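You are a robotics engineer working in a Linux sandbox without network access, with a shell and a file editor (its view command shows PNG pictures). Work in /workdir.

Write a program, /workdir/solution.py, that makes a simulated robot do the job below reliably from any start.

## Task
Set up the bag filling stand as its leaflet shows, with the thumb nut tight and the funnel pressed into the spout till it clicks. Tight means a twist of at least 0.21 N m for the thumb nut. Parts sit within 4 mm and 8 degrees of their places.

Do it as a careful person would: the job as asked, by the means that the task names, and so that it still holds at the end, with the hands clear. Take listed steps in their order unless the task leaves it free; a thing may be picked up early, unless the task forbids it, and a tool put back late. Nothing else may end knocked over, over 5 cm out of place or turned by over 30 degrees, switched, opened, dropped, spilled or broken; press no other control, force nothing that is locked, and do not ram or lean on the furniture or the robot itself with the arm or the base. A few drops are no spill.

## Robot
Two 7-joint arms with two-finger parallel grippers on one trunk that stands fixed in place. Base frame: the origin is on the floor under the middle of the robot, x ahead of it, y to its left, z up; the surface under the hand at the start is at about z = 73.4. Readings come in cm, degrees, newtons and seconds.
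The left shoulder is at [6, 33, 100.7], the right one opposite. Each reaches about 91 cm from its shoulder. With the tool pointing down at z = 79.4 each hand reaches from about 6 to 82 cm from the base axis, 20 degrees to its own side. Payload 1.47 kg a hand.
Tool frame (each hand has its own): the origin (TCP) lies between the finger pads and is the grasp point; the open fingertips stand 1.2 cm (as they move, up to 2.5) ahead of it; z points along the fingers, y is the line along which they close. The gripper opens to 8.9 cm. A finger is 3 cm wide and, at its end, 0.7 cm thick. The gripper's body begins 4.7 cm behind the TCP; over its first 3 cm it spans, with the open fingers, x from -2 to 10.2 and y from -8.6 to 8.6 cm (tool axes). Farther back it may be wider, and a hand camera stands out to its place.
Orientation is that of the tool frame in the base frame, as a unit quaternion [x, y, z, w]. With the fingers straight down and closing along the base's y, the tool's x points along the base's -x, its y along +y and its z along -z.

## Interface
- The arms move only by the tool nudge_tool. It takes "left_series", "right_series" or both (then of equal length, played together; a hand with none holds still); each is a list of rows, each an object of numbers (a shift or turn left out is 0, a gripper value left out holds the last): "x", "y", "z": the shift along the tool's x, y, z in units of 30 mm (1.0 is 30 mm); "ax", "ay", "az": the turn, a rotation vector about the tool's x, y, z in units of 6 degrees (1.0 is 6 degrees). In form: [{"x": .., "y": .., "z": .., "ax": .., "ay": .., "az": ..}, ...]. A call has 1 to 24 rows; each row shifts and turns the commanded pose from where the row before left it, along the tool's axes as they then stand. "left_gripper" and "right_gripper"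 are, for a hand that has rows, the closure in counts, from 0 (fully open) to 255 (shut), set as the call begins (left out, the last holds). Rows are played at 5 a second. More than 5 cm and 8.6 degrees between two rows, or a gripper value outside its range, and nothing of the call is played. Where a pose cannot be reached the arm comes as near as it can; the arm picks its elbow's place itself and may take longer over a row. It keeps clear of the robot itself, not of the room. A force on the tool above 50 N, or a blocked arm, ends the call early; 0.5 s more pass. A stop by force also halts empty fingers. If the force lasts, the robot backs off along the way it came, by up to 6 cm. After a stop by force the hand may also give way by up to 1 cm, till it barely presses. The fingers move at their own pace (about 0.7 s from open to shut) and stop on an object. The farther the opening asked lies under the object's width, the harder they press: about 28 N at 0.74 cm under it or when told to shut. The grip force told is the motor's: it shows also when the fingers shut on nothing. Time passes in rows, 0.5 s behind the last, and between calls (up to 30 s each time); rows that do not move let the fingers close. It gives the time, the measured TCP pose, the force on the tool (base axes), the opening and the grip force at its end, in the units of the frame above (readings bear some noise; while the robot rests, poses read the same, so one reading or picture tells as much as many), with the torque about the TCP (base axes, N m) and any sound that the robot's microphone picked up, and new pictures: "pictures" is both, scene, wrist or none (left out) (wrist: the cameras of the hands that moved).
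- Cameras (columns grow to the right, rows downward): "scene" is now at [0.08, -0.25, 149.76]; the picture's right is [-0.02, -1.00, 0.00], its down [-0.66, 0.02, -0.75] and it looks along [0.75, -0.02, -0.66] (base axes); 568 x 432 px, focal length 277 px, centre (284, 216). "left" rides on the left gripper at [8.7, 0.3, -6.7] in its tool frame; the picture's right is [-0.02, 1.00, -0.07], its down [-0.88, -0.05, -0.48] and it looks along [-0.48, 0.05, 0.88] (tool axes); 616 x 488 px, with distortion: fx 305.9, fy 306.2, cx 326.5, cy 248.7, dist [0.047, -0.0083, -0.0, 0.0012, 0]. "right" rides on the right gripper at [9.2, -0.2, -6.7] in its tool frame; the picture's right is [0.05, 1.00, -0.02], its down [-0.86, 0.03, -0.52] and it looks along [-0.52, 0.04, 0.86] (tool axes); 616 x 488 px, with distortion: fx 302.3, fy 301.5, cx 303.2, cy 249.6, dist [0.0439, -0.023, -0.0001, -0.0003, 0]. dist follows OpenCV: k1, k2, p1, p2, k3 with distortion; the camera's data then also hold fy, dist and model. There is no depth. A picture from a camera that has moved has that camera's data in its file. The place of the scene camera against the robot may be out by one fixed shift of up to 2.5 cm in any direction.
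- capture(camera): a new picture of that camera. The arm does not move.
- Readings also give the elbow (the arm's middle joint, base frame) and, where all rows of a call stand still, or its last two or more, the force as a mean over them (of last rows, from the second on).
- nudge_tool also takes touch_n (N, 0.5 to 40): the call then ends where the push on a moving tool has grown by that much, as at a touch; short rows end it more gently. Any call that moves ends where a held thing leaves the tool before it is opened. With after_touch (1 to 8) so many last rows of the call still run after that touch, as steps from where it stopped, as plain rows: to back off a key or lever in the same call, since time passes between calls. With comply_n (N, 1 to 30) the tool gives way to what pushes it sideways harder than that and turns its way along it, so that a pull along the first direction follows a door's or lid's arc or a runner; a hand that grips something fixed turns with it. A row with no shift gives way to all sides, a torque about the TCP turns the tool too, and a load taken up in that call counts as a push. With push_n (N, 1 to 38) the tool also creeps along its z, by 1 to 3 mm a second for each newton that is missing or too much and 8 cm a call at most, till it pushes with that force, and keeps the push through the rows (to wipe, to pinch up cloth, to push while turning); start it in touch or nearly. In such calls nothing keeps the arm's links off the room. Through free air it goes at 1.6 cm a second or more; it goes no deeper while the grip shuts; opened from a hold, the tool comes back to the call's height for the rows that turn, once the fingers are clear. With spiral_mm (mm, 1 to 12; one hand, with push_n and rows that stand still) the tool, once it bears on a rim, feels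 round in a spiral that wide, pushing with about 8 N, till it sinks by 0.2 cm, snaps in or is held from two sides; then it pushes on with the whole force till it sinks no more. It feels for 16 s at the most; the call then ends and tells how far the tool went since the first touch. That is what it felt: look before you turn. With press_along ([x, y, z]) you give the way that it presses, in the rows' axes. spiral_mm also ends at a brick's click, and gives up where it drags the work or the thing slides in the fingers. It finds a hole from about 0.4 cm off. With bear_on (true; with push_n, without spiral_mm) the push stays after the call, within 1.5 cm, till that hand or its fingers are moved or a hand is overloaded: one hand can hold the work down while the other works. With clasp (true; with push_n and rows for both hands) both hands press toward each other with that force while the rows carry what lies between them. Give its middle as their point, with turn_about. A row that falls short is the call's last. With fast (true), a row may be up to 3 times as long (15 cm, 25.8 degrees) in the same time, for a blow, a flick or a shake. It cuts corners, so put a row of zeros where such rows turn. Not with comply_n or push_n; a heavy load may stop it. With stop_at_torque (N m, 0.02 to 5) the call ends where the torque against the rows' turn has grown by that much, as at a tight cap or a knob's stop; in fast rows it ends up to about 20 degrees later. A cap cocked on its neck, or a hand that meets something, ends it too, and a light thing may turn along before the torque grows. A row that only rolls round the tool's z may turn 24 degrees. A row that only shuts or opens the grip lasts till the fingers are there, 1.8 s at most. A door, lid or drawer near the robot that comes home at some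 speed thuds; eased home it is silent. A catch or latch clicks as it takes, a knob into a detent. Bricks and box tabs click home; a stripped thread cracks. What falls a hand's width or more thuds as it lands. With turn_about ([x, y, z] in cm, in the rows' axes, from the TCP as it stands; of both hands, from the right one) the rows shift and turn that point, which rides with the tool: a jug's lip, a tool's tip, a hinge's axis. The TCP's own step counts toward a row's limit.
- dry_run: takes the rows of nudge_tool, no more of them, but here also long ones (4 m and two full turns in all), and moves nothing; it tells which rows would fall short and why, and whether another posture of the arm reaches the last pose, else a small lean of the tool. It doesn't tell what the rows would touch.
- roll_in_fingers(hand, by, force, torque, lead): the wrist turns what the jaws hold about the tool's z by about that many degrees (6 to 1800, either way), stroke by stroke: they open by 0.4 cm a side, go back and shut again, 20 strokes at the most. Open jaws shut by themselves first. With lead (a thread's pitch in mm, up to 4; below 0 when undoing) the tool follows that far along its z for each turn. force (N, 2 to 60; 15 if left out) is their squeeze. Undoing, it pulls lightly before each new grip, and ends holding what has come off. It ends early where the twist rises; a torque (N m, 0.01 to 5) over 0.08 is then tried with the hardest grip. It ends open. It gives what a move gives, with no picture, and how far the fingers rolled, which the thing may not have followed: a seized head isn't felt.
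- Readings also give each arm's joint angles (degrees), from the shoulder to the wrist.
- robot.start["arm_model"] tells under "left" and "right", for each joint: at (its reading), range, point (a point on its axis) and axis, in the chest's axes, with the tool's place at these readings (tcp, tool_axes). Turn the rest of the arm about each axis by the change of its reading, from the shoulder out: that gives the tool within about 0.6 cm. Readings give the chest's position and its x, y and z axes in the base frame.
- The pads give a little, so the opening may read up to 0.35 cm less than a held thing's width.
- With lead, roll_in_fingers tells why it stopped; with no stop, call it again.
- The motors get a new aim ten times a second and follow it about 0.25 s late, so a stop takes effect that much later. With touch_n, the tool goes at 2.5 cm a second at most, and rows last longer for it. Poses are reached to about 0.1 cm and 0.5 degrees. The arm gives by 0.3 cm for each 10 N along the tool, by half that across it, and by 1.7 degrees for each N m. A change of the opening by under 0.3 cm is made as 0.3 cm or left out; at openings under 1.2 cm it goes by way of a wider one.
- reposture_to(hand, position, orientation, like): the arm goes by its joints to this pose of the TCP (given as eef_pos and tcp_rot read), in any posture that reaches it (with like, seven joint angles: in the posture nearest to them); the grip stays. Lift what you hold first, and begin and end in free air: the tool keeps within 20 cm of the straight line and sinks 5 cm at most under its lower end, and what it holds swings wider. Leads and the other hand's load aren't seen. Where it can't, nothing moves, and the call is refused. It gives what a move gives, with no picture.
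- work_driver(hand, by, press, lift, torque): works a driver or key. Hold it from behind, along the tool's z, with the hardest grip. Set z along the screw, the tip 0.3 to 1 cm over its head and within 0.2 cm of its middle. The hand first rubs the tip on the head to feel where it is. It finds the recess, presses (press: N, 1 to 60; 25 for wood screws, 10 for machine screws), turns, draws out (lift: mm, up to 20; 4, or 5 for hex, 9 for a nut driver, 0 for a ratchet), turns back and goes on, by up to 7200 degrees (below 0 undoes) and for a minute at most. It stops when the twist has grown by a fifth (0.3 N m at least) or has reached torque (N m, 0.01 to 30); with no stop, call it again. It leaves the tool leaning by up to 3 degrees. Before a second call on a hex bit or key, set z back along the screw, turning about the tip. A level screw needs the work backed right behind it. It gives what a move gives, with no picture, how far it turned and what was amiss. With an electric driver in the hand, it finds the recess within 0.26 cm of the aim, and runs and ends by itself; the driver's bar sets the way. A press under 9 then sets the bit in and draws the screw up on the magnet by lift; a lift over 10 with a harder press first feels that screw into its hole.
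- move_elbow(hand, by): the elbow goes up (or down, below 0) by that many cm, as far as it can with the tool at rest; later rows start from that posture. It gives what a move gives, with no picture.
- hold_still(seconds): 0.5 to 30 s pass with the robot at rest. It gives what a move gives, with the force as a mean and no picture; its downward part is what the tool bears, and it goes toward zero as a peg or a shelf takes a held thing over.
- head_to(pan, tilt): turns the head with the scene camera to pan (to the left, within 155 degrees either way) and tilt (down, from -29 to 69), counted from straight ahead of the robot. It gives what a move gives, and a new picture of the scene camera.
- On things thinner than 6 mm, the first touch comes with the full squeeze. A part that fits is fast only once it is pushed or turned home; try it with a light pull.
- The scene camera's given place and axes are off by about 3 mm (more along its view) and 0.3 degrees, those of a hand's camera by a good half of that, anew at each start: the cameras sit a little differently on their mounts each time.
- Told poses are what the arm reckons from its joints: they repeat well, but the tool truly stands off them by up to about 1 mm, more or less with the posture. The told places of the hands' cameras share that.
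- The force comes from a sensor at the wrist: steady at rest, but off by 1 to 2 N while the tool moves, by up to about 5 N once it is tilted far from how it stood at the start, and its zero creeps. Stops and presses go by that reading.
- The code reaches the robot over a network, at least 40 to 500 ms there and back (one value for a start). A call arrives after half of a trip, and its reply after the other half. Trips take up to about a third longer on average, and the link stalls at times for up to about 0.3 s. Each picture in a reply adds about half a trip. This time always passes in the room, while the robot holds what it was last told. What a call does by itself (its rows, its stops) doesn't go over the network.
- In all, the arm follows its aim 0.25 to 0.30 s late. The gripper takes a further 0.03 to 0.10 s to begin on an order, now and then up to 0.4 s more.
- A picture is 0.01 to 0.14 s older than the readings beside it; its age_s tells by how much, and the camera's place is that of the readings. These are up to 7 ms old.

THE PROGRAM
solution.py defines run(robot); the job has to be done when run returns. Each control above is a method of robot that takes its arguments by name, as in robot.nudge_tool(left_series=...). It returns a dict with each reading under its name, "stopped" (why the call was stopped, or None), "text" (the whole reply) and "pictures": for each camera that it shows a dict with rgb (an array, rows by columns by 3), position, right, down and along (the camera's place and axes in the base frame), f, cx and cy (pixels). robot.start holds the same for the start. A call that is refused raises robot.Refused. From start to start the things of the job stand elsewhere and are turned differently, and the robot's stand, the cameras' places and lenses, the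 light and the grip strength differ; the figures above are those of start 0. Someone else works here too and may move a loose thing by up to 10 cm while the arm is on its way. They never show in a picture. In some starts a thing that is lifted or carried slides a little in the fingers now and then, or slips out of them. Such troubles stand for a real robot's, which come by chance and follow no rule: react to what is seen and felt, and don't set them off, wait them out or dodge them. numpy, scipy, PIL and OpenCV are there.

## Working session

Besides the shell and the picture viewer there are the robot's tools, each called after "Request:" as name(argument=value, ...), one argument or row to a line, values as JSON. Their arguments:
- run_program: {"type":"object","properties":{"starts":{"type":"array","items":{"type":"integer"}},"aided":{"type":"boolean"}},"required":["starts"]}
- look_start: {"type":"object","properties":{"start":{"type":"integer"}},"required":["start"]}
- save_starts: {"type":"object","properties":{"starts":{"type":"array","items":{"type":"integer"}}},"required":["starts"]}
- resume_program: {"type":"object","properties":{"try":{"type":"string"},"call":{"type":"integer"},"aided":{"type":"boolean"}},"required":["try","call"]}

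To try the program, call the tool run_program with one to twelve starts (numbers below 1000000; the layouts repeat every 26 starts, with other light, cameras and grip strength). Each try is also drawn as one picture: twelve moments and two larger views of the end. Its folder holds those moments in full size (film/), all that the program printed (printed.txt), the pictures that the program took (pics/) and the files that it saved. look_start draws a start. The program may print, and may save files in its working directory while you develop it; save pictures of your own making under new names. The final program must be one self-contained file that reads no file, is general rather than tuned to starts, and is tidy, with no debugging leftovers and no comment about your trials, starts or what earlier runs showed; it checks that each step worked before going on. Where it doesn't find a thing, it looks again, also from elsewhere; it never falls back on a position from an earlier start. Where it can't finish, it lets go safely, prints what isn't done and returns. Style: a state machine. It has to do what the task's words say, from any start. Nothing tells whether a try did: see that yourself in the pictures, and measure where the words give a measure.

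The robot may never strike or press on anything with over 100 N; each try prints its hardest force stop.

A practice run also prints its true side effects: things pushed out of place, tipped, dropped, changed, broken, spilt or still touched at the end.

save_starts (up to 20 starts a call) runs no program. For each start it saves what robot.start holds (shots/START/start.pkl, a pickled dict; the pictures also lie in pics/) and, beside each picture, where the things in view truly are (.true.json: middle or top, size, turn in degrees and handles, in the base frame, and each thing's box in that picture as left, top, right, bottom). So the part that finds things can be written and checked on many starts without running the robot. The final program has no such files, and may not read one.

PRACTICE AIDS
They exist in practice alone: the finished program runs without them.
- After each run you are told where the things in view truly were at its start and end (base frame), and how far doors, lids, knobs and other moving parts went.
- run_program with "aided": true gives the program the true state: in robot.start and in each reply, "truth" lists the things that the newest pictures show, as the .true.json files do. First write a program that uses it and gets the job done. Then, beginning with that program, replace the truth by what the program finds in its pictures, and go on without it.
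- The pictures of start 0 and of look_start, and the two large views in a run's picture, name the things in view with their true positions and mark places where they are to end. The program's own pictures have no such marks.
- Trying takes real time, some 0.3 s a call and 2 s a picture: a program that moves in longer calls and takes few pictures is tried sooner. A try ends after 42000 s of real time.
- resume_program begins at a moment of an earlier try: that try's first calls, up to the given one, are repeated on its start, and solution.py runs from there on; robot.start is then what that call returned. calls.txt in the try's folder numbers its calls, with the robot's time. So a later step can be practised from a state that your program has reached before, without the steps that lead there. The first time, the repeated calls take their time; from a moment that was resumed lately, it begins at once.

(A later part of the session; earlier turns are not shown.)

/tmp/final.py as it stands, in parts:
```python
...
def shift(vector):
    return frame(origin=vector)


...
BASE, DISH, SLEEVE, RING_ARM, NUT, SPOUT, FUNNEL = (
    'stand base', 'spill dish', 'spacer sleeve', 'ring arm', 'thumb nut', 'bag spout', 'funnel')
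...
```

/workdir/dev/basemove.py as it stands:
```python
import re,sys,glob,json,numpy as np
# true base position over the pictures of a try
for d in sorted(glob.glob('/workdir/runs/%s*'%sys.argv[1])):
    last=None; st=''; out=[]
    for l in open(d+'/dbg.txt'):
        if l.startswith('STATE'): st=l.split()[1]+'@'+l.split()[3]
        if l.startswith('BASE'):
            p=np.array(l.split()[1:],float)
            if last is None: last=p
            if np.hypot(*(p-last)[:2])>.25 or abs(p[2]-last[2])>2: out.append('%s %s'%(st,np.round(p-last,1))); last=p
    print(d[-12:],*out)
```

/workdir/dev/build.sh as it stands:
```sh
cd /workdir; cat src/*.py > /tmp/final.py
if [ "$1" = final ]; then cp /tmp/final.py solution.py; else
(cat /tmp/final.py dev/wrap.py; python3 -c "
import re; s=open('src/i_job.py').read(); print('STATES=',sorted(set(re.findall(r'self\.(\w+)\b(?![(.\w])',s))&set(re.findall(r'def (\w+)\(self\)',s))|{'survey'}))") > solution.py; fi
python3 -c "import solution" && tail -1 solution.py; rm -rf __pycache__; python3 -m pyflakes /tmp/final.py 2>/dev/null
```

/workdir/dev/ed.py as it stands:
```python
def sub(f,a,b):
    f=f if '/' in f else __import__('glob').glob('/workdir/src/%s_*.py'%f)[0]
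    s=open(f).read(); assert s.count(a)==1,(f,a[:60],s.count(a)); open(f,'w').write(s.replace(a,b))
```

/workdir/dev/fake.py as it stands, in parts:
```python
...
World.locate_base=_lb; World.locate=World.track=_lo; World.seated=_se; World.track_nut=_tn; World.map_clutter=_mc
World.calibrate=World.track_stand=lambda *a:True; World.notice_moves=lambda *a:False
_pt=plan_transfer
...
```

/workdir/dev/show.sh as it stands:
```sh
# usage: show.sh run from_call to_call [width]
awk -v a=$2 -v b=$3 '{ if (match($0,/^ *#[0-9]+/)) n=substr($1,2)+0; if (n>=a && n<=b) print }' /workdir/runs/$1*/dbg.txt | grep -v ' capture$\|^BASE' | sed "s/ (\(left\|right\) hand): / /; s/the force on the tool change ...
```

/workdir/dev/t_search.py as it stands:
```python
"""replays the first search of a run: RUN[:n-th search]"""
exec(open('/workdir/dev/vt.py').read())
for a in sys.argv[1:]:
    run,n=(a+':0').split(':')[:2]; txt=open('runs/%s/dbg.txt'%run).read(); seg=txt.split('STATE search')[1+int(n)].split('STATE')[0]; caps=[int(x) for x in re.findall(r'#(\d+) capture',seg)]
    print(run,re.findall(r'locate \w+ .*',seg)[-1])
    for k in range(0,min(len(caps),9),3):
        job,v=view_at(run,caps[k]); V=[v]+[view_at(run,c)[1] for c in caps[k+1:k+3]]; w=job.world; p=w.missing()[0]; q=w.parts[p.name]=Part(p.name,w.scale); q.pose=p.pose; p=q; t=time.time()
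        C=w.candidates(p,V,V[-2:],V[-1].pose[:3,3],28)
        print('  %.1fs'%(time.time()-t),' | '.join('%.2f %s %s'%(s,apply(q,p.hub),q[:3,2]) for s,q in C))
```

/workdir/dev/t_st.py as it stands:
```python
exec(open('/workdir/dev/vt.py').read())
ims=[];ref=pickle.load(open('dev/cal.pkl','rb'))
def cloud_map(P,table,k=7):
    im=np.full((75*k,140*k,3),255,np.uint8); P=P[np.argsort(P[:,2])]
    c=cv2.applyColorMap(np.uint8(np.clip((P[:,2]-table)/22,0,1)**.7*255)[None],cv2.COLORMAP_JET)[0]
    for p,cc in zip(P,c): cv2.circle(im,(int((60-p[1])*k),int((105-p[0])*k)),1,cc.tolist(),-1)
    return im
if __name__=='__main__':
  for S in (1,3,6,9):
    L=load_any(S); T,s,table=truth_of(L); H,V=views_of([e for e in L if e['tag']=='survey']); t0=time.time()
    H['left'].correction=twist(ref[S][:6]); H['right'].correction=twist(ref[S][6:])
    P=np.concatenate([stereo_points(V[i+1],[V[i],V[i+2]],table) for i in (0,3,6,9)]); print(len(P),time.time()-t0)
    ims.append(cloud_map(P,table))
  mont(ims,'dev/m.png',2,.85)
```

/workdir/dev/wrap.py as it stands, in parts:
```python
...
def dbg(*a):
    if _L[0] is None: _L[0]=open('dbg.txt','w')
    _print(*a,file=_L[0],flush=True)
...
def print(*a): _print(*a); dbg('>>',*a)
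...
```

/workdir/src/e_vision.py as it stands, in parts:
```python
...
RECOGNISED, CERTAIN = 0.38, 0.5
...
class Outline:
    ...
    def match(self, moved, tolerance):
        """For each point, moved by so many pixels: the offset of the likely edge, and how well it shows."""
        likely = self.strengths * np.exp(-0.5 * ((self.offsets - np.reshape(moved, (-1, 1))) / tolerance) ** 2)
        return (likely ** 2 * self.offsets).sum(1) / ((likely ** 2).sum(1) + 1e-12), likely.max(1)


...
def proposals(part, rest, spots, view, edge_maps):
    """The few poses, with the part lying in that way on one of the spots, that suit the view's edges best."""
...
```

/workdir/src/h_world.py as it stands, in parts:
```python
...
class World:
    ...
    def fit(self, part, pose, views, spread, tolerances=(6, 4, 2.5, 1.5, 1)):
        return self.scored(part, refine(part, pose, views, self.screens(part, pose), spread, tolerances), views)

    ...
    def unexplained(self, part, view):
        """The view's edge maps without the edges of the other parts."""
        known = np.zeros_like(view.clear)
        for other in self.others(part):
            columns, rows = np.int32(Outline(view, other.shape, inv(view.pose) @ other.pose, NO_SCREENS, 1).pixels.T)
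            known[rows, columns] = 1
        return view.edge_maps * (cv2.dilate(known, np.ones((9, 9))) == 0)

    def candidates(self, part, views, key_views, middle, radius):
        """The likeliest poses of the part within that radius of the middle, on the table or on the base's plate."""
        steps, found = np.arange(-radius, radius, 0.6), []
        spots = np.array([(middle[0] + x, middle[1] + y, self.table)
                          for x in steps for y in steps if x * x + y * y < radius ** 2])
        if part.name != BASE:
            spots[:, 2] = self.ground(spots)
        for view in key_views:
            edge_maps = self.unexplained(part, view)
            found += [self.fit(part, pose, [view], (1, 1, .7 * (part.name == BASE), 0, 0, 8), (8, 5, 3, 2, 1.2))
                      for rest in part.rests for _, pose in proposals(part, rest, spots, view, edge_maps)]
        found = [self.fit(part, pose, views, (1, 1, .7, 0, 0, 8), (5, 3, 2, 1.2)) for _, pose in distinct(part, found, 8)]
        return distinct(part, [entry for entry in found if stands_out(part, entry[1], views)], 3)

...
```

```bash
cd /workdir && cat dev/t_world.py | cut -c1-240; cat dev/fk.sh
```

```text
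exec(open('/workdir/dev/t_st.py').read().split("if __name__")[0])
for S in map(int,sys.argv[1:]):
    L=load_any(S); T={}
    for e in L[::-1]: T.update(e['truth'])
    H,V=views_of([e for e in L if e['tag'] in('survey','start')]); W=World(); t0=time.time(); K=V[3::3]
    W.locate_base(V,K[1::2],(57,0),42); W.calibrate(list(H.values()),V)
    for p in W.missing(): W.locate(p,V,K,W.parts[BASE].place(),42,CERTAIN)
    print(S,'%.0fs'%(time.time()-t0),'scale %.3f table %.2f'%(W.scale,W.table),[p.name for p in W.missing()],end='')
    for p in W.others():
        o=T.get(TN.get(p.name,p.name)); print(' ',p.name[-5:],'%.1f'%np.linalg.norm(apply(p.pose,p.shape.middle)-o['centre']) if o else '?','%.2f'%(W.scored(p,p.pose,V)[0]),end='')
    print(flush=True)
export OMP_NUM_THREADS=1 OPENBLAS_NUM_THREADS=1; cd /workdir; (timeout 550 python3 dev/fake.py $1 $2 $3 > /tmp/a.txt 2>&1 &  timeout 550 python3 dev/fake.py $1 $(($2+$3)) $3 > /tmp/b.txt 2>&1; wait); cat /tmp/a.txt /tmp/b.txt > /tmp/c.txt; echo "$1 ok $(grep -c ' ok ' /tmp/c.txt) of $(wc -l < /tmp/c.txt)"; grep "${4:-FAIL\|LIMIT\|Setb\|Error}" /tmp/c.txt | sed 's/ R\(\*[0-9]*\)\?//g; s/Setback: //g' | cut -c1-200
```

```bash
cd /workdir && cat > /tmp/e.py <<'E'
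exec(open('dev/ed.py').read())
sub('h','''        for view in key_views:
            edge_maps = self.unexplained(part, view)
            found += [self.fit(part, pose, [view], (1, 1, .7 * (part.name == BASE), 0, 0, 8), (8, 5, 3, 2, 1.2))
                      for rest in part.rests for _, pose in proposals(part, rest, spots, view, edge_maps)]
        found = [self.fit(part, pose, views, (1, 1, .7, 0, 0, 8), (5, 3, 2, 1.2)) for _, pose in distinct(part, found, 8)]
''','''        spread = 1, 1, .7 if part.name == BASE else .05, 0, 0, 8
        for view in key_views:
            edge_maps = self.unexplained(part, view)
            found += [self.fit(part, pose, [view], spread, (8, 5, 3, 2, 1.2))
                      for rest in part.rests for _, pose in proposals(part, rest, spots, view, edge_maps)]
        found = [self.fit(part, pose, views, spread, (5, 3, 2, 1.2)) for _, pose in distinct(part, found, 8)]
        if all(score < CERTAIN + 0.05 for score, _ in found):
            found += [self.fit(part, shift(0.7 * aside) @ pose, views, spread, (3, 2, 1.2))
                      for _, pose in distinct(part, found, 3) for aside in (X, -X, Y, -Y)]
''')
E
python3 /tmp/e.py; export OMP_NUM_THREADS=1 OPENBLAS_NUM_THREADS=1; (python3 dev/t_search.py 021_start6 021_start6:1 021_start6:2 021_start27 021_start35 2>&1 | sed 's/  */ /g' | cut -c1-90 | grep -v '^0' > /tmp/a.txt; timeout 480 python3 dev/t_world.py 0 1 3 >> /tmp/a.txt 2>&1 ) & timeout 560 python3 dev/t_world.py 5 6 7 8 9 > /tmp/b.txt 2>&1; wait; cat /tmp/a.txt /tmp/b.txt | cut -c1-200
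```

```text
 7.4s 0.64 [ 52.53 -36.77 74.41] [-0.43 -0.9 0.12] | 0.27 [ 55.29 -37.08 74.4 ] [-0.89 0.4
 7.3s 0.32 [ 85.1 -24.85 75.47] [-0. -0. -1.] | 0.31 [ 86.67 -25.11 74.4 ] [ 0.98 -0.17 0.
 5.8s 0.29 [86.47 -9.83 74.4 ] [0.38 0.92 0.12] | 0.28 [ 53.62 -18.05 74.4 ] [-0.89 0.44 0
 6.3s 0.58 [ 52.57 -36.77 74.4 ] [-0.43 -0.9 0.12] | 0.27 [ 53.64 -36.21 75.46] [-0. -0. -
 6.8s 0.39 [ 85.05 -24.98 75.46] [ 0. -0. -1.] | 0.32 [ 84.97 -24.78 75.46] [0. 0. 1.] | 0
 5.9s 0.34 [86.04 -9.12 74.39] [-0.31 -0.94 0.12] | 0.31 [85.93 -9.42 74.4 ] [0.38 0.91 0.
 5.8s 0.58 [ 52.55 -36.79 74.4 ] [-0.42 -0.9 0.12] | 0.37 [ 53.33 -39. 74.4 ] [-0.48 -0.87
 7.0s 0.36 [ 85.09 -25.06 75.47] [ 0. -0. -1.] | 0.33 [ 83.69 -22.02 74.4 ] [0.26 0.96 0.1
 6.6s 0.30 [85.88 -9.52 74.4 ] [0.37 0.92 0.12] | 0.30 [86. -9. 74.39] [-0.26 -0.96 0.12] 
 6.9s 0.61 [60.11 6.23 75.35] [-0.23 -0.97 0.12] | 0.31 [60.7 4.42 75.35] [-0.28 -0.95 0.1
 3.2s 0.69 [ 42.95 -10.77 74.31] [0. 0. 1.] | 0.47 [ 42.25 -12.46 74.31] [0. 0. 1.] | 0.47
0 163s scale 1.003 table 73.49 []   base 0.1 0.68   dish 0.1 0.71  leeve 0.2 0.77  g arm 0.1 0.67  b nut 0.1 0.75  spout 0.1 0.66  unnel 0.1 0.60
1 165s scale 1.014 table 73.23 []   base 0.1 0.66   dish 0.1 0.65  leeve 0.1 0.74  g arm 0.1 0.63  b nut 0.2 0.72  spout 0.1 0.69  unnel 0.1 0.67
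5 166s scale 0.983 table 73.32 []   base 0.2 0.66   dish 0.2 0.66  leeve 0.2 0.74  g arm 0.1 0.62  b nut 0.1 0.67  spout 0.1 0.62  unnel 0.1 0.58
6 173s scale 1.008 table 72.35 []   base 0.1 0.66   dish 0.1 0.59  leeve 0.2 0.71  g arm 0.1 0.59  b nut 0.2 0.68  spout 0.1 0.68  unnel 0.1 0.60
7 148s scale 0.989 table 72.45 []   base 0.2 0.65   dish 0.1 0.63  leeve 0.2 0.73  g arm 0.2 0.63  b nut 0.2 0.71  spout 0.2 0.66  unnel 0.2 0.61
```

```bash
cd /workdir && sed -i 's/World.notice_moves=lambda \*a:False/World.notice_moves=lambda *a:False; World.in_sight=lambda *a:1/' dev/fake.py && sh dev/fk.sh n 0 10 2>&1 | tail -8 | cut -c1-200; sh dev/build.sh
```

```text
n ok 20 of 20
7 ok   482/10s [67 12] !LIMIT survey right [-86 -16 110 105   8  51  68] from [-40 -21   0 125   0  76 -40] slack 15.7 err 4.9 row 15/24 dis0:l3.5 sle0:l2.8 arm0:l3.3 nut0:l3.6 sw84/2 spo0:l2.6 fun0:l
10 ok   406/11s [58 15] !LIMIT survey right [-81 -24 105 104  22  62  62] from [-40 -21   0 125   0  76 -40] slack 15.3 err 6.2 row 15/24 dis0:r3.5 sle0:l1.8 arm0:l4.1 nut0:l1.1 sw240/0 spo0:l2.4 fun0
12 ok   487/9s [ 68 -15] dis0:r3.5 sle0:r2.5 arm0:l1.5S arm0:r2.3 !LIMIT approach right [-60 -17  94 121  12  49  53] from [-40 -21   0 125   0  76 -40] slack 22.1 err 1.8 row 15/19 nut0:r6.7 sw108/2 
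13 ok   474/8s [66 13] !LIMIT survey right [-78 -11 107 119   1  39  72] from [-40 -21   0 125   0  76 -40] slack 21.4 err 1.5 row 15/23 dis0:l3.5 sle0:l2.6 arm0:l3.1 nut0:l3.1 sw84/2 spo0:l4.1 fun1:l
17 ok   477/8s [57  1] !LIMIT survey right [-33   6  71  88 -14  77  92] from [-40 -21   0 125   0  76 -40] slack 10.3 err 1.6 row 17/24 dis0:r3.5 sle0:r2.3 arm0:l0.8S arm0:l1.9 nut0:l2.2 sw132/1 spo0
STATES= ['align', 'approach', 'carry', 'check_nut', 'check_stand', 'choose', 'grip_nut', 'insert', 'inspect', 'press_funnel', 'put_back', 'reach_nut', 'recover', 'search', 'set_down', 'survey', 'swing_back', 'take', 'tighten_nut', 'turn_nut']
```

Request:
run_program(
  starts=[29,30,32,37,38,52,53,54,55,56],
  aided=true,
)

```text
start 29: the program ran to its end; ended at 578 s after 325 calls; force stops 0; side effects: none; picture: runs/022_start29/film.png
truly, at the start (base frame, cm): spill dish middle [70.6, 23.4, 74.5], turned 179.0 degrees; spacer sleeve middle [53.5, 20.1, 79.7], turned -108.0 degrees; ring arm middle [66.1, 36.8, 74.0], turned 137.0 degrees; bag spout middle [44.8, -0.5, 76.4], turned -52.0 degrees; thumb nut middle [49.6, -10.0, 74.0], turned 30.0 degrees; filling funnel middle [61.4, -10.6, 76.4], turned 102.0 degrees; filling stand base middle [62.0, 7.6, 81.8], turned -95.0 degrees
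truly, at the end (base frame, cm): spill dish middle [59.7, 7.9, 75.7], turned 157.0 degrees; spacer sleeve middle [67.6, 7.3, 81.0], turned -100.0 degrees; ring arm middle [63.1, 7.5, 88.2], turned -95.0 degrees; bag spout middle [59.6, 7.9, 87.3], turned -45.0 degrees; filling funnel middle [59.6, 7.9, 93.0], turned -162.0 degrees; sealer press arm middle [69.4, -69.3, 98.1], turned to 100.0 degrees (shut 0.0, open 100.0); scrap tray middle [55.7, -65.1, 74.3], turned -92.0 degrees; burnt bar middle [54.2, -37.7, 74.9], turned -119.0 degrees; bar rest middle [54.2, -37.7, 73.8], turned -119.0 degrees; terminal nut middle [68.6, -59.4, 81.1], turned -85.0 degrees; new bar middle [67.7, -49.7, 79.9], turned -85.0 degrees; terminal nut middle [66.9, -40.0, 81.1], turned -85.0 degrees; bag sealer middle [67.7, -53.2, 78.9], turned -85.0 degrees
truly, parts that move: sealer press arm turns from 0 (shut) to 100 (open) degrees: 100 at the start, 100 to 100 on the way, 100 at the end
The stand base is found.
The spill dish is in its place.
The spacer sleeve is in its place.
Setback: the ring arm has slipped out of the fingers.
Setback: the ring arm has slipped out of the fingers.
The ring arm is in its place.
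The thumb nut is in its place.
The thumb nut is tight at 0.34 N m.
The bag spout is in its place.
Setback: the funnel has slipped out of the fingers.
The funnel is in its place.
The funnel has clicked into the spout.
The bag filling stand is set up.

start 30: the program ran to its end; ended at 669 s after 370 calls; force stops 0; side effects: none; picture: runs/022_start30/film.png
truly, at the start (base frame, cm): spill dish middle [52.6, 34.7, 75.2], turned -90.0 degrees; spacer sleeve middle [63.2, 28.8, 80.4], turned -99.0 degrees; ring arm middle [44.2, 20.6, 74.7], turned 80.0 degrees; bag spout middle [68.9, 32.0, 77.1], turned 85.0 degrees; thumb nut middle [54.9, -8.8, 74.7], turned -64.0 degrees; filling funnel middle [50.2, 5.8, 77.7], turned -111.0 degrees; burnt bar middle [55.6, -26.8, 75.6], turned -130.0 degrees
truly, at the end (base frame, cm): spill dish middle [63.9, 14.2, 76.4], turned -92.0 degrees; spacer sleeve middle [71.7, 13.6, 81.6], turned -104.0 degrees; ring arm middle [67.3, 14.0, 88.8], turned -94.0 degrees; bag spout middle [63.8, 14.1, 87.9], turned 66.0 degrees; thumb nut middle [71.7, 13.7, 90.2], turned -149.0 degrees; filling funnel middle [63.8, 14.1, 93.5], turned -113.0 degrees; sealer press arm middle [72.4, -61.3, 98.4], turned to 100.0 degrees (shut 0.0, open 100.0); scrap tray middle [62.8, -58.7, 75.0], turned -85.0 degrees
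truly, parts that move: sealer press arm turns from 0 (shut) to 100 (open) degrees: 100 at the start, 100 to 100 on the way, 100 at the end
The stand base is found.
The spill dish is in its place.
The spacer sleeve is in its place.
The ring arm is in its place.
The thumb nut is in its place.
The thumb nut is tight at 0.36 N m.
The bag spout is in its place.
The funnel is in its place.
The funnel has clicked into the spout.
The bag filling stand is set up.

start 32: the program ran to its end; ended at 563 s after 270 calls; force stops 0; side effects: none; picture: runs/022_start32/film.png
truly, at the start (base frame, cm): spill dish middle [80.1, 4.1, 73.5], turned -70.0 degrees; spacer sleeve middle [67.1, -6.8, 78.7], turned -83.0 degrees; ring arm middle [63.1, 7.6, 73.0], turned 169.0 degrees; bag spout middle [55.4, -31.0, 75.4], turned -57.0 degrees; thumb nut middle [74.9, -33.8, 72.9], turned -145.0 degrees; filling funnel middle [50.3, -12.4, 76.1], turned -158.0 degrees; funnel rest middle [64.1, -37.5, 73.7], turned -75.0 degrees; filling stand base middle [66.1, -20.3, 80.8], turned -127.0 degrees; burnt bar middle [50.1, -55.2, 73.8], turned -65.0 degrees; bar rest middle [50.1, -55.2, 72.8], turned -65.0 degrees
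truly, at the end (base frame, cm): spill dish middle [64.4, -18.8, 74.7], turned -109.0 degrees; spacer sleeve middle [70.6, -23.7, 80.0], turned -57.0 degrees; ring arm middle [66.9, -21.0, 87.2], turned -128.0 degrees; bag spout middle [64.2, -18.9, 86.4], turned -66.0 degrees; filling funnel middle [64.2, -18.9, 92.0], turned -154.0 degrees; burnt bar middle [50.1, -55.2, 73.8], turned -65.0 degrees; bar rest middle [50.1, -55.2, 72.8], turned -65.0 degrees; new bar middle [62.2, -72.5, 78.6], turned -101.0 degrees; scrap tray middle [44.7, -85.3, 73.3], turned -82.0 degrees; bag sealer middle [61.3, -75.7, 77.6], turned -101.0 degrees
truly, parts that move: sealer press arm turns from 0 (shut) to 100 (open) degrees: 100 at the start, 100 to 100 on the way, 100 at the end
The stand base is found.
The spill dish is in its place.
The spacer sleeve is in its place.
The ring arm is in its place.
The thumb nut is in its place.
The thumb nut is tight at 0.33 N m.
The bag spout is in its place.
The funnel is in its place.
The funnel has clicked into the spout.
The bag filling stand is set up.

start 37: the program ran to its end; ended at 688 s after 423 calls; force stops 0; side effects: none; picture: runs/022_start37/film.png
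truly, at the start (base frame, cm): 
truly, at the end (base frame, cm): spill dish middle [66.2, -14.3, 76.4], turned 81.0 degrees; spacer sleeve middle [74.0, -12.4, 81.6], turned -148.0 degrees; ring arm middle [69.6, -13.5, 88.9], turned -77.0 degrees; bag spout middle [66.2, -14.3, 88.0], turned 168.0 degrees; thumb nut middle [74.0, -12.5, 90.4], turned 96.0 degrees; filling funnel middle [66.2, -14.3, 93.7], turned -134.0 degrees; burnt bar middle [47.6, -60.5, 75.7], turned -128.0 degrees; bar rest middle [47.6, -60.5, 74.5], turned -128.0 degrees; sealer press arm middle [57.7, -83.3, 99.5], turned to 100.0 degrees (shut 0.0, open 100.0); new bar middle [62.7, -63.7, 80.8], turned -104.0 degrees; terminal nut middle [60.2, -73.4, 82.0], turned -104.0 degrees; terminal nut middle [65.1, -54.1, 82.0], turned -104.0 degrees; bag sealer middle [61.5, -67.1, 79.7], turned -104.0 degrees; scrap tray middle [46.2, -82.6, 75.0], turned -98.0 degrees
truly, parts that move: sealer press arm turns from 0 (shut) to 100 (open) degrees: 100 at the start, 100 to 100 on the way, 100 at the end
The stand base is found.
Setback: the spill dish is not where it was.
Setback: the spill dish has slipped out of the fingers.
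The spill dish is in its place.
The spacer sleeve is in its place.
Setback: the ring arm has slipped out of the fingers.
Setback: the fingers met something on their way to the ring arm.
The ring arm is in its place.
The thumb nut is in its place.
The thumb nut is tight at 0.37 N m.
The bag spout is in its place.
The funnel is in its place.
The funnel has clicked into the spout.
The bag filling stand is set up.

start 38: the program ran to its end; ended at 568 s after 355 calls; force stops 0; side effects: none; picture: runs/022_start38/film.png
truly, at the start (base frame, cm): spill dish middle [76.4, 3.4, 75.0], turned -14.0 degrees; spacer sleeve middle [64.7, -2.0, 80.1], turned -107.0 degrees; ring arm middle [52.4, 2.2, 74.6], turned -104.0 degrees; bag spout middle [58.4, 9.2, 76.9], turned 177.0 degrees; thumb nut middle [49.4, -7.0, 74.5], turned -105.0 degrees; filling funnel middle [44.5, -24.0, 77.6], turned -168.0 degrees; funnel rest middle [62.7, -33.5, 75.2], turned -85.0 degrees; terminal nut middle [60.5, -51.1, 81.9], turned -101.0 degrees; burnt bar middle [47.0, -47.4, 75.5], turned -102.0 degrees; bar rest middle [47.0, -47.4, 74.4], turned -102.0 degrees; filling stand base middle [69.1, -12.2, 82.1], turned -58.0 degrees; new bar middle [58.6, -60.9, 80.7], turned -101.0 degrees; bag sealer middle [57.6, -64.3, 79.6], turned -101.0 degrees
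truly, at the end (base frame, cm): spill dish middle [68.4, -11.5, 76.3], turned -5.0 degrees; spacer sleeve middle [75.5, -8.6, 81.3], turned -115.0 degrees; ring arm middle [71.4, -10.2, 88.4], turned -67.0 degrees; bag spout middle [68.2, -11.5, 87.5], turned 156.0 degrees; thumb nut middle [75.4, -8.5, 89.8], turned -51.0 degrees; filling funnel middle [68.2, -11.5, 93.0], turned 138.0 degrees; sealer press arm middle [54.8, -80.6, 99.3], turned to 100.0 degrees (shut 0.0, open 100.0); burnt bar middle [47.0, -47.4, 75.5], turned -102.0 degrees; bar rest middle [47.0, -47.4, 74.4], turned -102.0 degrees; new bar middle [58.6, -60.9, 80.7], turned -101.0 degrees; terminal nut middle [56.7, -70.6, 81.9], turned -101.0 degrees; terminal nut middle [60.5, -51.1, 81.9], turned -101.0 degrees; bag sealer middle [57.6, -64.3, 79.6], turned -101.0 degrees; scrap tray middle [45.1, -79.3, 74.9], turned -99.0 degrees
truly, parts that move: sealer press arm turns from 0 (shut) to 100 (open) degrees: 100 at the start, 100 to 100 on the way, 100 at the end
The stand base is found.
The spill dish is in its place.
The spacer sleeve is in its place.
The ring arm is in its place.
The thumb nut is in its place.
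The thumb nut is tight at 0.35 N m.
The bag spout is in its place.
The funnel is in its place.
The funnel has clicked into the spout.
The bag filling stand is set up.

start 52: the program ran to its end; ended at 534 s after 284 calls; force stops 0; side effects: none; picture: runs/022_start52/film.png
truly, at the start (base frame, cm): spill dish middle [65.5, 15.8, 74.7], turned 63.0 degrees; spacer sleeve middle [69.5, 5.2, 79.9], turned -119.0 degrees; ring arm middle [53.0, 7.8, 74.2], turned 168.0 degrees; bag spout middle [52.0, -21.5, 76.6], turned 6.0 degrees; thumb nut middle [49.9, -12.7, 74.1], turned 109.0 degrees; filling funnel middle [70.2, -33.0, 77.2], turned -30.0 degrees; filling stand base middle [63.4, -5.7, 81.9], turned -114.0 degrees; funnel rest middle [73.2, -27.3, 74.8], turned -81.0 degrees; burnt bar middle [55.8, -45.4, 75.1], turned -117.0 degrees; bar rest middle [55.8, -45.4, 74.0], turned -117.0 degrees
truly, at the end (base frame, cm): spill dish middle [61.3, -5.0, 75.9], turned 57.0 degrees; spacer sleeve middle [68.5, -8.0, 81.1], turned -83.0 degrees; ring arm middle [64.4, -6.4, 88.3], turned -113.0 degrees; bag spout middle [61.2, -5.1, 87.4], turned -30.0 degrees; thumb nut middle [68.6, -8.1, 89.8], turned -90.0 degrees; filling funnel middle [61.2, -5.1, 93.1], turned -20.0 degrees; burnt bar middle [55.8, -45.4, 75.1], turned -117.0 degrees; bar rest middle [55.8, -45.4, 74.0], turned -117.0 degrees; scrap tray middle [59.5, -73.4, 74.5], turned -75.0 degrees
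The stand base is found.
The spill dish is in its place.
The spacer sleeve is in its place.
The ring arm is in its place.
The thumb nut is in its place.
The thumb nut is tight at 0.34 N m.
The bag spout is in its place.
The funnel is in its place.
The funnel has clicked into the spout.
The bag filling stand is set up.

start 53: the program ran to its end; ended at 569 s after 343 calls; force stops 0; side effects: none; picture: runs/022_start53/film.png
truly, at the start (base frame, cm): spill dish middle [73.3, 7.0, 74.6], turned -69.0 degrees; spacer sleeve middle [65.1, -2.7, 79.9], turned -89.0 degrees; ring arm middle [47.3, -10.4, 74.1], turned -76.0 degrees; bag spout middle [60.2, 8.6, 76.5], turned 0.0 degrees; thumb nut middle [50.0, 1.2, 74.1], turned -86.0 degrees; filling funnel middle [58.9, -34.1, 76.5], turned -13.0 degrees; funnel rest middle [64.6, -25.8, 74.8], turned -97.0 degrees; burnt bar middle [45.4, -48.2, 74.9], turned -47.0 degrees; filling stand base middle [65.5, -12.3, 81.9], turned -93.0 degrees; bar rest middle [45.4, -48.2, 73.9], turned -47.0 degrees
truly, at the end (base frame, cm): spill dish middle [63.2, -12.1, 75.8], turned -44.0 degrees; spacer sleeve middle [71.2, -12.7, 81.1], turned -111.0 degrees; ring arm middle [66.6, -12.5, 88.4], turned -94.0 degrees; bag spout middle [63.1, -12.3, 87.5], turned -65.0 degrees; thumb nut middle [71.1, -12.7, 89.9], turned 179.0 degrees; filling funnel middle [63.1, -12.3, 93.2], turned -141.0 degrees; burnt bar middle [45.4, -48.2, 74.9], turned -47.0 degrees; bar rest middle [45.4, -48.2, 73.9], turned -47.0 degrees; terminal nut middle [62.8, -56.4, 81.5], turned -97.0 degrees; new bar middle [61.6, -66.3, 80.2], turned -97.0 degrees; sealer press arm middle [59.2, -86.4, 99.0], turned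 to 100.0 degrees (shut 0.0, open 100.0); terminal nut middle [60.5, -76.2, 81.5], turned -97.0 degrees; scrap tray middle [49.1, -79.5, 74.4], turned -93.0 degrees; bag sealer middle [60.9, -69.8, 79.1], turned -97.0 degrees
truly, parts that move: sealer press arm turns from 0 (shut) to 100 (open) degrees: 100 at the start, 100 to 100 on the way, 100 at the end
The stand base is found.
Setback: the spill dish has slipped out of the fingers.
Setback: the spill dish is not in its place.
The spill dish is in its place.
The spacer sleeve is in its place.
Setback: the ring arm has slipped out of the fingers.
The ring arm is in its place.
The thumb nut is in its place.
The thumb nut is tight at 0.34 N m.
The bag spout is in its place.
The funnel is in its place.
The funnel has clicked into the spout.
The bag filling stand is set up.

start 54: the program ran to its end; ended at 626 s after 297 calls; force stops 0; side effects: none; picture: runs/022_start54/film.png
truly, at the start (base frame, cm): spill dish middle [66.8, 24.8, 73.5], turned 57.0 degrees; spacer sleeve middle [68.8, 9.1, 78.7], turned -109.0 degrees; ring arm middle [43.8, 24.1, 73.0], turned 81.0 degrees; bag spout middle [53.3, 8.2, 75.4], turned 65.0 degrees; thumb nut middle [42.3, -13.4, 73.0], turned -16.0 degrees; filling funnel middle [38.0, -5.9, 76.1], turned -175.0 degrees; filling stand base middle [59.5, -1.6, 80.7], turned -51.0 degrees; funnel rest middle [68.3, -20.1, 73.7], turned -123.0 degrees; burnt bar middle [49.3, -36.2, 73.9], turned -81.0 degrees; bar rest middle [49.3, -36.2, 72.8], turned -81.0 degrees; terminal nut middle [61.2, -40.4, 80.8], turned -88.0 degrees
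truly, at the end (base frame, cm): spill dish middle [57.8, -2.8, 74.7], turned 18.0 degrees; spacer sleeve middle [64.0, 1.9, 79.9], turned -89.0 degrees; ring arm middle [60.4, -0.8, 87.1], turned -53.0 degrees; bag spout middle [57.6, -2.8, 86.2], turned 13.0 degrees; thumb nut middle [63.9, 2.0, 88.6], turned 67.0 degrees; filling funnel middle [57.6, -2.8, 91.9], turned -169.0 degrees; sealer press arm middle [62.1, -72.1, 99.1], turned to 100.0 degrees (shut 0.0, open 100.0); terminal nut middle [61.8, -61.4, 80.8], turned -88.0 degrees; scrap tray middle [46.0, -72.4, 73.3], turned -59.0 degrees; new bar middle [61.5, -50.9, 79.5], turned -88.0 degrees; terminal nut middle [61.2, -40.4, 80.8], turned -88.0 degrees; bag sealer middle [61.3, -54.7, 78.3], turned -88.0 degrees; burnt bar middle [49.3, -36.2, 73.9], turned -81.0 degrees; bar rest middle [49.3, -36.2, 72.8], turned -81.0 degrees
truly, parts that move: sealer press arm turns from 0 (shut) to 100 (open) degrees: 100 at the start, 100 to 100 on the way, 100 at the end
The stand base is found.
The spill dish is in its place.
The spacer sleeve is in its place.
The ring arm is in its place.
The thumb nut is in its place.
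The thumb nut is tight at 0.35 N m.
The bag spout is in its place.
The funnel is in its place.
The funnel has clicked into the spout.
The bag filling stand is set up.

start 55: the program ran to its end; ended at 564 s after 314 calls; force stops 0; side effects: none; picture: runs/022_start55/film.png
truly, at the start (base frame, cm): spill dish middle [70.6, 23.4, 74.5], turned 179.0 degrees; spacer sleeve middle [53.5, 20.1, 79.7], turned -108.0 degrees; ring arm middle [66.1, 36.8, 74.0], turned 137.0 degrees; bag spout middle [44.8, -0.5, 76.4], turned -52.0 degrees; thumb nut middle [49.6, -10.0, 74.0], turned 30.0 degrees; filling funnel middle [61.4, -10.6, 76.4], turned 102.0 degrees
truly, at the end (base frame, cm): spill dish middle [59.6, 7.8, 75.7], turned 160.0 degrees; spacer sleeve middle [67.6, 7.1, 81.0], turned -95.0 degrees; ring arm middle [63.1, 7.5, 88.2], turned -95.0 degrees; bag spout middle [59.6, 7.8, 87.3], turned 33.0 degrees; thumb nut middle [67.6, 7.2, 89.7], turned 166.0 degrees; filling funnel middle [59.6, 7.8, 93.0], turned 92.0 degrees; sealer press arm middle [69.4, -69.3, 98.1], turned to 100.0 degrees (shut 0.0, open 100.0); scrap tray middle [55.7, -65.1, 74.3], turned -92.0 degrees; burnt bar middle [54.2, -37.7, 74.9], turned -119.0 degrees; terminal nut middle [68.6, -59.4, 81.1], turned -85.0 degrees; bar rest middle [54.2, -37.7, 73.8], turned -119.0 degrees; new bar middle [67.7, -49.7, 79.9], turned -85.0 degrees; terminal nut middle [66.9, -40.0, 81.1], turned -85.0 degrees; bag sealer middle [67.7, -53.2, 78.9], turned -85.0 degrees
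truly, parts that move: sealer press arm turns from 0 (shut) to 100 (open) degrees: 100 at the start, 100 to 100 on the way, 100 at the end
The stand base is found.
Setback: the spill dish has slipped out of the fingers.
The spill dish is in its place.
The spacer sleeve is in its place.
The ring arm is in its place.
The thumb nut is in its place.
The thumb nut is tight at 0.33 N m.
Setback: the bag spout has slipped out of the fingers.
Setback: the bag spout has slipped out of the fingers.
The bag spout is in its place.
The funnel is in its place.
The funnel has clicked into the spout.
The bag filling stand is set up.

start 56: the program ran to its end; ended at 594 s after 353 calls; force stops 0; side effects: none; picture: runs/022_start56/film.png
truly, at the start (base frame, cm): spill dish middle [52.6, 34.7, 75.2], turned -90.0 degrees; spacer sleeve middle [63.2, 28.8, 80.4], turned -99.0 degrees; ring arm middle [44.2, 20.6, 74.7], turned 80.0 degrees; bag spout middle [68.9, 32.0, 77.1], turned 85.0 degrees; thumb nut middle [54.9, -8.8, 74.7], turned -64.0 degrees; filling funnel middle [50.2, 5.8, 77.7], turned -111.0 degrees; burnt bar middle [55.6, -26.8, 75.6], turned -129.0 degrees; bar rest middle [55.6, -26.8, 74.5], turned -129.0 degrees; funnel rest middle [70.9, -8.8, 75.4], turned -121.0 degrees; filling stand base middle [66.2, 14.0, 82.4], turned -93.0 degrees; terminal nut middle [74.7, -32.5, 81.7], turned -94.0 degrees
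truly, at the end (base frame, cm): spill dish middle [64.1, 14.4, 76.4], turned -97.0 degrees; spacer sleeve middle [71.9, 13.7, 81.6], turned -110.0 degrees; ring arm middle [67.5, 14.1, 88.8], turned -95.0 degrees; bag spout middle [64.0, 14.4, 87.9], turned 54.0 degrees; filling funnel middle [64.0, 14.4, 93.5], turned -99.0 degrees; sealer press arm middle [72.5, -61.3, 98.4], turned to 100.0 degrees (shut 0.0, open 100.0); scrap tray middle [62.9, -58.7, 75.0], turned -85.0 degrees
truly, parts that move: sealer press arm turns from 0 (shut) to 100 (open) degrees: 100 at the start, 100 to 100 on the way, 100 at the end
The stand base is found.
The spill dish is in its place.
The spacer sleeve is in its place.
The ring arm is in its place.
The thumb nut is in its place.
The thumb nut is tight at 0.35 N m.
The bag spout is in its place.
The funnel is in its place.
The funnel has clicked into the spout.
The bag filling stand is set up.
```

```bash
cd /workdir && python3 dev/basemove.py 022 2>&1 | cut -c1-230; python3 dev/basemove.py 021 2>&1 | cut -c1-230; cat > dev/slides.py <<'E'
import re,sys,glob,numpy as np
for d in sorted(sum((glob.glob('/workdir/runs/%s_*'%r) for r in sys.argv[1:]),[])):
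    n=0
    for l in open(d+'/dbg.txt'):
        m=re.match(r' *#(\d+)',l)
        if m: n=m[1]
        m=re.match(r'  held (\S+) d \[(.*?)\] \[(.*?)\](?: .*? err \[(.*?)\] tilt (\S+)/(\d+))?',l)
        if m:
            a,b=(np.abs(np.array(x.split(),float)).max() for x in (m[2],m[3])); e=np.abs(np.array(m[4].split(),float)).max() if m[4] else 0; t=min(abs(float(m[5])-float(m[6])),abs(180-float(m[5])-float(m[6]))) if m[4] else 0
            if float(m[1])<.42 or a>.3 or b>3.5 or e>.25 or t>2.5: print(d[-11:],n,re.sub(' +',' ',l.strip())[:130])
E
python3 dev/slides.py 021 022 | head -40
```

```text
/022_start29
/022_start30
/022_start32
/022_start37 approach@349 [ 0.5  0.3 -1. ]
/022_start38 insert@129 [0.9 0.5 0. ] turn_nut@187 [ 0.2  0.2 -2. ] turn_nut@198 [ 0.   0.3 -2. ] turn_nut@222 [ 0.1  0.3 -3. ] turn_nut@270 [ 0.1  0.3 -2. ]
/022_start52
/022_start53
/022_start54
/022_start55
/022_start56 grip_nut@266 [ 0.2  0.2 -2. ]
/021_start26
/021_start27
/021_start29
/021_start30
/021_start31
/021_start33
/021_start34 grip_nut@187 [ 0.1  0.3 -2. ]
/021_start35
/021_start36 insert@122 [ 0.6 -0.8  7. ]
s/021_start6
021_start26 224 held 0.67 d [-0.01 0.04 0.09] [-5.98 0.73 -0.02] funnel err [ 0.06 -0.1 -0.13] tilt 6.3/6 0.3s
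021_start27 104 held 0.52 d [ 0.05 -0.02 -0.03] [-0.59 3.52 -0.35] ring arm err [0.05 0.07 0.07] tilt 3.5/3 yaw -92.9/-93.0 0.2s
021_start30 216 held 0.61 d [0. 0.01 0. ] [0. 0.07 0.08] ring arm err [ 0.02 -0.01 -0.12] tilt 0.3/3 yaw -93.3/-93.0 0.2s
021_start30 236 held 0.61 d [-0.01 -0.01 -0.01] [ 0.22 0.22 -0.09] ring arm err [-0.01 -0.06 -0.13] tilt 0.1/3 yaw -92.9/-93.0 0.2s
021_start31 58 held 0.67 d [0.02 0.01 0.59] [ 0.19 -1.18 0. ] spill dish err [-0.03 0.07 -0.07] tilt 0.9/1 0.6s
021_start33 123 held 0.78 d [-0.25 0. -0.19] [ 0.15 -0.61 0.11] thumb nut err [-0.04 -0.11 -0.31] tilt 0.7/1 0.2s
021_start33 127 held 0.73 d [-0.04 -0. -0.42] [ 0.12 0.67 -0.12] thumb nut err [-0.07 -0.09 -0.12] tilt 0.7/2 0.2s
021_start33 314 held 0.71 d [0.02 0.01 0.06] [ 6.89 -1.37 -0.29] funnel err [ 0.1 0.01 -0.17] tilt 7.3/7 0.3s
021_start34 296 held 0.67 d [0.06 0.02 0.05] [-4.11 1.06 0.85] funnel err [-0.01 -0.03 0.1 ] tilt 4.3/4 0.5s
021_start35 370 held 0.70 d [-0.05 0.03 0.02] [6.2 0.42 0.59] funnel err [-0.02 -0.01 -0.05] tilt 6.1/6 0.4s
021_start36 332 held 0.69 d [-0.01 0.02 0.1 ] [-7.37 -0.09 -0.37] funnel err [-0.05 -0.07 -0.06] tilt 7.1/8 0.3s
/021_start6 57 held 0.71 d [ 0.01 -0.01 0.06] [0.42 3.04 0.21] spill dish err [0.07 0.06 0.27] tilt 3.2/3 0.3s
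022_start32 231 held 0.69 d [0.01 0.01 0.05] [ 3.96 -0.05 -0.22] funnel err [ 0.04 -0.07 0.02] tilt 4.0/4 0.3s
022_start37 67 held 0.25 d [-0.03 0.02 -0.07] [ 0.03 -0.08 0.21] spill dish err [-0.05 0.01 0.05] tilt 0.2/0 2.1s
022_start37 368 held 0.54 d [-0.09 0. 0.4 ] [ 0.04 -1.37 -0.03] bag spout at [ 66.2 -14.27 88.03] tilt 1.2 0.2s
022_start38 320 held 0.76 d [-0.02 0.04 0.11] [-3.6 0.53 -0.08] funnel err [-0.04 -0.04 -0.03] tilt 3.5/3 0.3s
022_start55 96 held 0.54 d [-0. -0.01 0.05] [-0.12 3.69 -0.33] ring arm err [ 0.02 -0.06 0.1 ] tilt 3.3/4 yaw -94.7/-95.0 0.3s
022_start55 279 held 0.57 d [ 0.35 -0.06 0.33] [0.49 1.83 0.34] funnel err [-0.02 -0.01 0.12] tilt 2.4/3 0.4s
022_start56 315 held 0.62 d [0.02 0.08 0.07] [-5.13 -0.02 0.23] funnel err [0.11 0.03 0.06] tilt 4.8/5 0.3s
```

```bash
cd /workdir && sh dev/show.sh 022_start38 121 129 250 | grep -v '^STATE' | cut -c1-240; echo; sh dev/show.sh 022_start38 183 199 150 | grep -v '^STATE'; echo; sh dev/show.sh 021_start36 113 122 330| grep -v '^STATE'
```

```text
#121 t234 move r rows1 {} [53.81 -0.42 76.87] F [0.0 -0.2 -0.5] T [0.04 -0.03 0.01] w 4.88 0.1 
#122 t235 set_opening r rows1 {g: 255} [53.82 -0.42 76.88] F [0.03 -0.23 -0.49] T [0.04 -0.02 0.01] w 2.88 28.2 
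#123 t237 move r rows4 {'touch_n': 8} [53.86 -0.47 79.84] F [-0.1 -0.2 -0.5] T [0.03 -0.02 0.01] w 2.88 28.1 
held 0.79 d [0.03 0.04 0.02] [ 0.16 -0.12 -0.36] thumb nut err [ 0.01 -0.03  0.  ] tilt 0.3/0 0.2s
#125 t240 travel r rows10 {} [73.53 -9.34 98.09] F [-0.3 -0.3 -0.4] T [0.04 -0.07 0.0] w 2.88 27.9  q [22 47 -5 48  3 74  4]
held 0.79 d [-0.01  0.    0.01] [ 0.25 -0.02 -0.18] thumb nut err [-0.02 -0.04  0.05] tilt 0.4/0 0.2s
track_stand True stand base like 0.53 stand base err [ 0.05 -0.06 -0.03] tilt 0.0/0 yaw -58.3/-58.0 0.1s
#127 t242 move r rows4 {} [73.59 -9.3 94.09] F [0.3 -0.1 -0.2] T [0.0 0.03 0.01] w 2.88 27.9 
held 0.80 d [0.01 0.   0.  ] [ 0.07 -0.13 -0.23] thumb nut err [-0.04 -0.11 -0.05] tilt 0.2/1 0.2s
track_stand True stand base like 0.51 stand base err [ 0.03 -0.06 -0.03] tilt 0.0/0 yaw -58.2/-58.0 0.1s
#129 t243 move r rows1 {} [73.51 -9.26 94.21] F [-0.3 0.0 -0.5] T [-0.01 -0.05 -0.01] w 2.88 28.3 

#183 t329 swing_back r rows7 {'fast': True} [74.83 -9.4 92.62] F [-0.3 -0.3 -0.7] T [0.08 -0.05 -0.03] w 4.84 0.0 
track_stand True stand base like 0.67 stand base err [ 0.1   0.03 -0.03] tilt 0.0/0 yaw -60.2/-60.0 0.1s
track_nut True thumb nut like 0.77 thumb nut err [0.06 0.02 0.04] tilt 0.0/0 0.1s gap 0.69
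#185 t330 move r rows1 {} [74.8 -9.37 92.94] F [-0.3 -0.4 -0.4] T [0.08 -0.04 -0.03] w 4.84 0.1 
#186 t331 move r rows1 {} [74.81 -9.36 92.86] F [-0.2 -0.5 -0.1] T [0.07 -0.04 -0.02] w 4.84 0.0 
#187 t332 set_opening r rows1 {g: 255} [74.76 -9.41 92.81] F [-2.13 -1.79 0.28] T [0.04 -0.02 0.01] w 2.84 27.7 
#188 t334 turn_nut r rows8 {'stop_at_torque': 0.15 'fast': True} [74.31 -8.72 92.8] F [-2.4 -2.4 1.4] T [0.08 -0.07 0.04] w 2.84 28.4 
#189 t335 set_opening r rows1 {g: 116} [74.43 -8.59 92.74] F [-0.67 -1.02 0.04] T [0.06 -0.07 0.04] w 4.84 0.0 
#190 t337 swing_back r rows5 {'fast': True} [74.62 -9.32 92.78] F [-0.7 -0.5 0.0] T [0.05 -0.09 -0.03] w 4.84 0.1 
track_stand True stand base like 0.62 stand base err [ 0.01 -0.03 -0.03] tilt 0.0/0 yaw -60.5/-60.0 0.1s
track_nut True thumb nut like 0.74 thumb nut err [-0.02 -0.06  0.  ] tilt 0.0/0 0.1s gap 0.65
#192 t339 set_opening r rows1 {g: 255} [74.59 -9.28 92.78] F [-1.05 -0.43 0.11] T [0.05 -0.06 -0.03] w 2.84 27.9 
#193 t341 turn_nut r rows8 {'stop_at_torque': 0.15 'fast': True} [74.45 -8.55 92.73] F [-1.1 -0.3 1.3] T [0.0 0.15 0.02] w 2.84 28.4 
#194 t342 set_opening r rows1 {g: 116} [74.51 -8.47 92.6] F [-0.26 -0.2 0.15] T [0.04 -0.08 0.04] w 4.84 0.1 
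#195 t344 swing_back r rows7 {'fast': True} [74.75 -9.35 92.83] F [-0.7 -0.3 -0.1] T [0.04 -0.09 -0.03] w 4.84 0.1 
track_stand True stand base like 0.64 stand base err [ 0.1  -0.05 -0.03] tilt 0.0/0 yaw -60.7/-60.0 0.1s
track_nut True thumb nut like 0.76 thumb nut err [ 0.08 -0.1   0.08] tilt 0.0/0 0.1s gap 0.63
#197 t345 move r rows1 {} [74.91 -9.29 92.78] F [-0.1 -0.4 -0.7] T [0.09 -0.04 -0.01] w 4.84 0.1 
#198 t346 set_opening r rows1 {g: 255} [74.75 -9.24 92.74] F [-2.21 -0.66 0.04] T [0.11 -0.02 0.02] w 2.84 28.2 
#199 t348 turn_nut r rows8 {'stop_at_torque': 0.15 'fast': True} [74.59 -8.57 92.74] F [-6.0 0.1 1.4] T [0.05 0.23 0.0] w 2.84 28.6 

track True thumb nut like 0.70 thumb nut err [-0.01  0.   -0.13] tilt 0.0/0 0.0s
#114 t230 move r rows5 {'touch_n': 4} [37.62 -2.4 76.14] F [0.3 -0.1 0.0] T [0.02 0.04 -0.02] w 4.96 0.1 
#115 t231 move r rows1 {} [37.72 -2.4 76.12] F [0.3 0.1 0.1] T [-0.01 0.04 -0.02] w 4.96 0.1 
#116 t232 set_opening r rows1 {g: 255} [37.77 -2.25 76.14] F [0.0 -0.31 1.55] T [0.0 0.07 -0.01] w 2.93 28.2 
#117 t234 move r rows4 {'touch_n': 8} [37.74 -2.38 79.12] F [0.1 0.2 -0.5] T [-0.03 0.01 -0.01] w 2.93 28.0 
held 0.75 d [0.13 0.03 0.03] [-0.1  -0.74 -0.01] thumb nut err [ 0.04 -0.02 -0.09] tilt 0.8/0 0.2s
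#119 t239 travel r rows17 {} [71.31 -7.22 97.81] F [0.0 -0.2 -0.4] T [0.03 -0.01 0.0] w 2.93 27.6  q [ 15  41  12  60 -11  69  18]
held 0.79 d [-0.    0.01  0.  ] [-0.11 -0.37 -0.05] thumb nut err [-0.02 -0.11  0.01] tilt 0.3/1 0.2s
track_stand True stand base like 0.60 stand base err [ 0.02 -0.05 -0.15] tilt 0.0/0 yaw -99.5/-100.0 0.1s
#121 t241 move r rows4 {} [71.29 -7.17 93.85] F [0.2 -0.2 0.1] T [0.02 0.03 -0.01] w 2.93 27.5 
held 0.79 d [-0. -0.  0.] [-0.03 -0.22 -0.03] thumb nut err [-0.04 -0.06 -0.06] tilt 0.4/1 0.2s
track_stand True stand base like 0.56 stand base err [ 0.01 -0.08 -0.15] tilt 0.0/0 yaw -99.5/-100.0 0.1s
```

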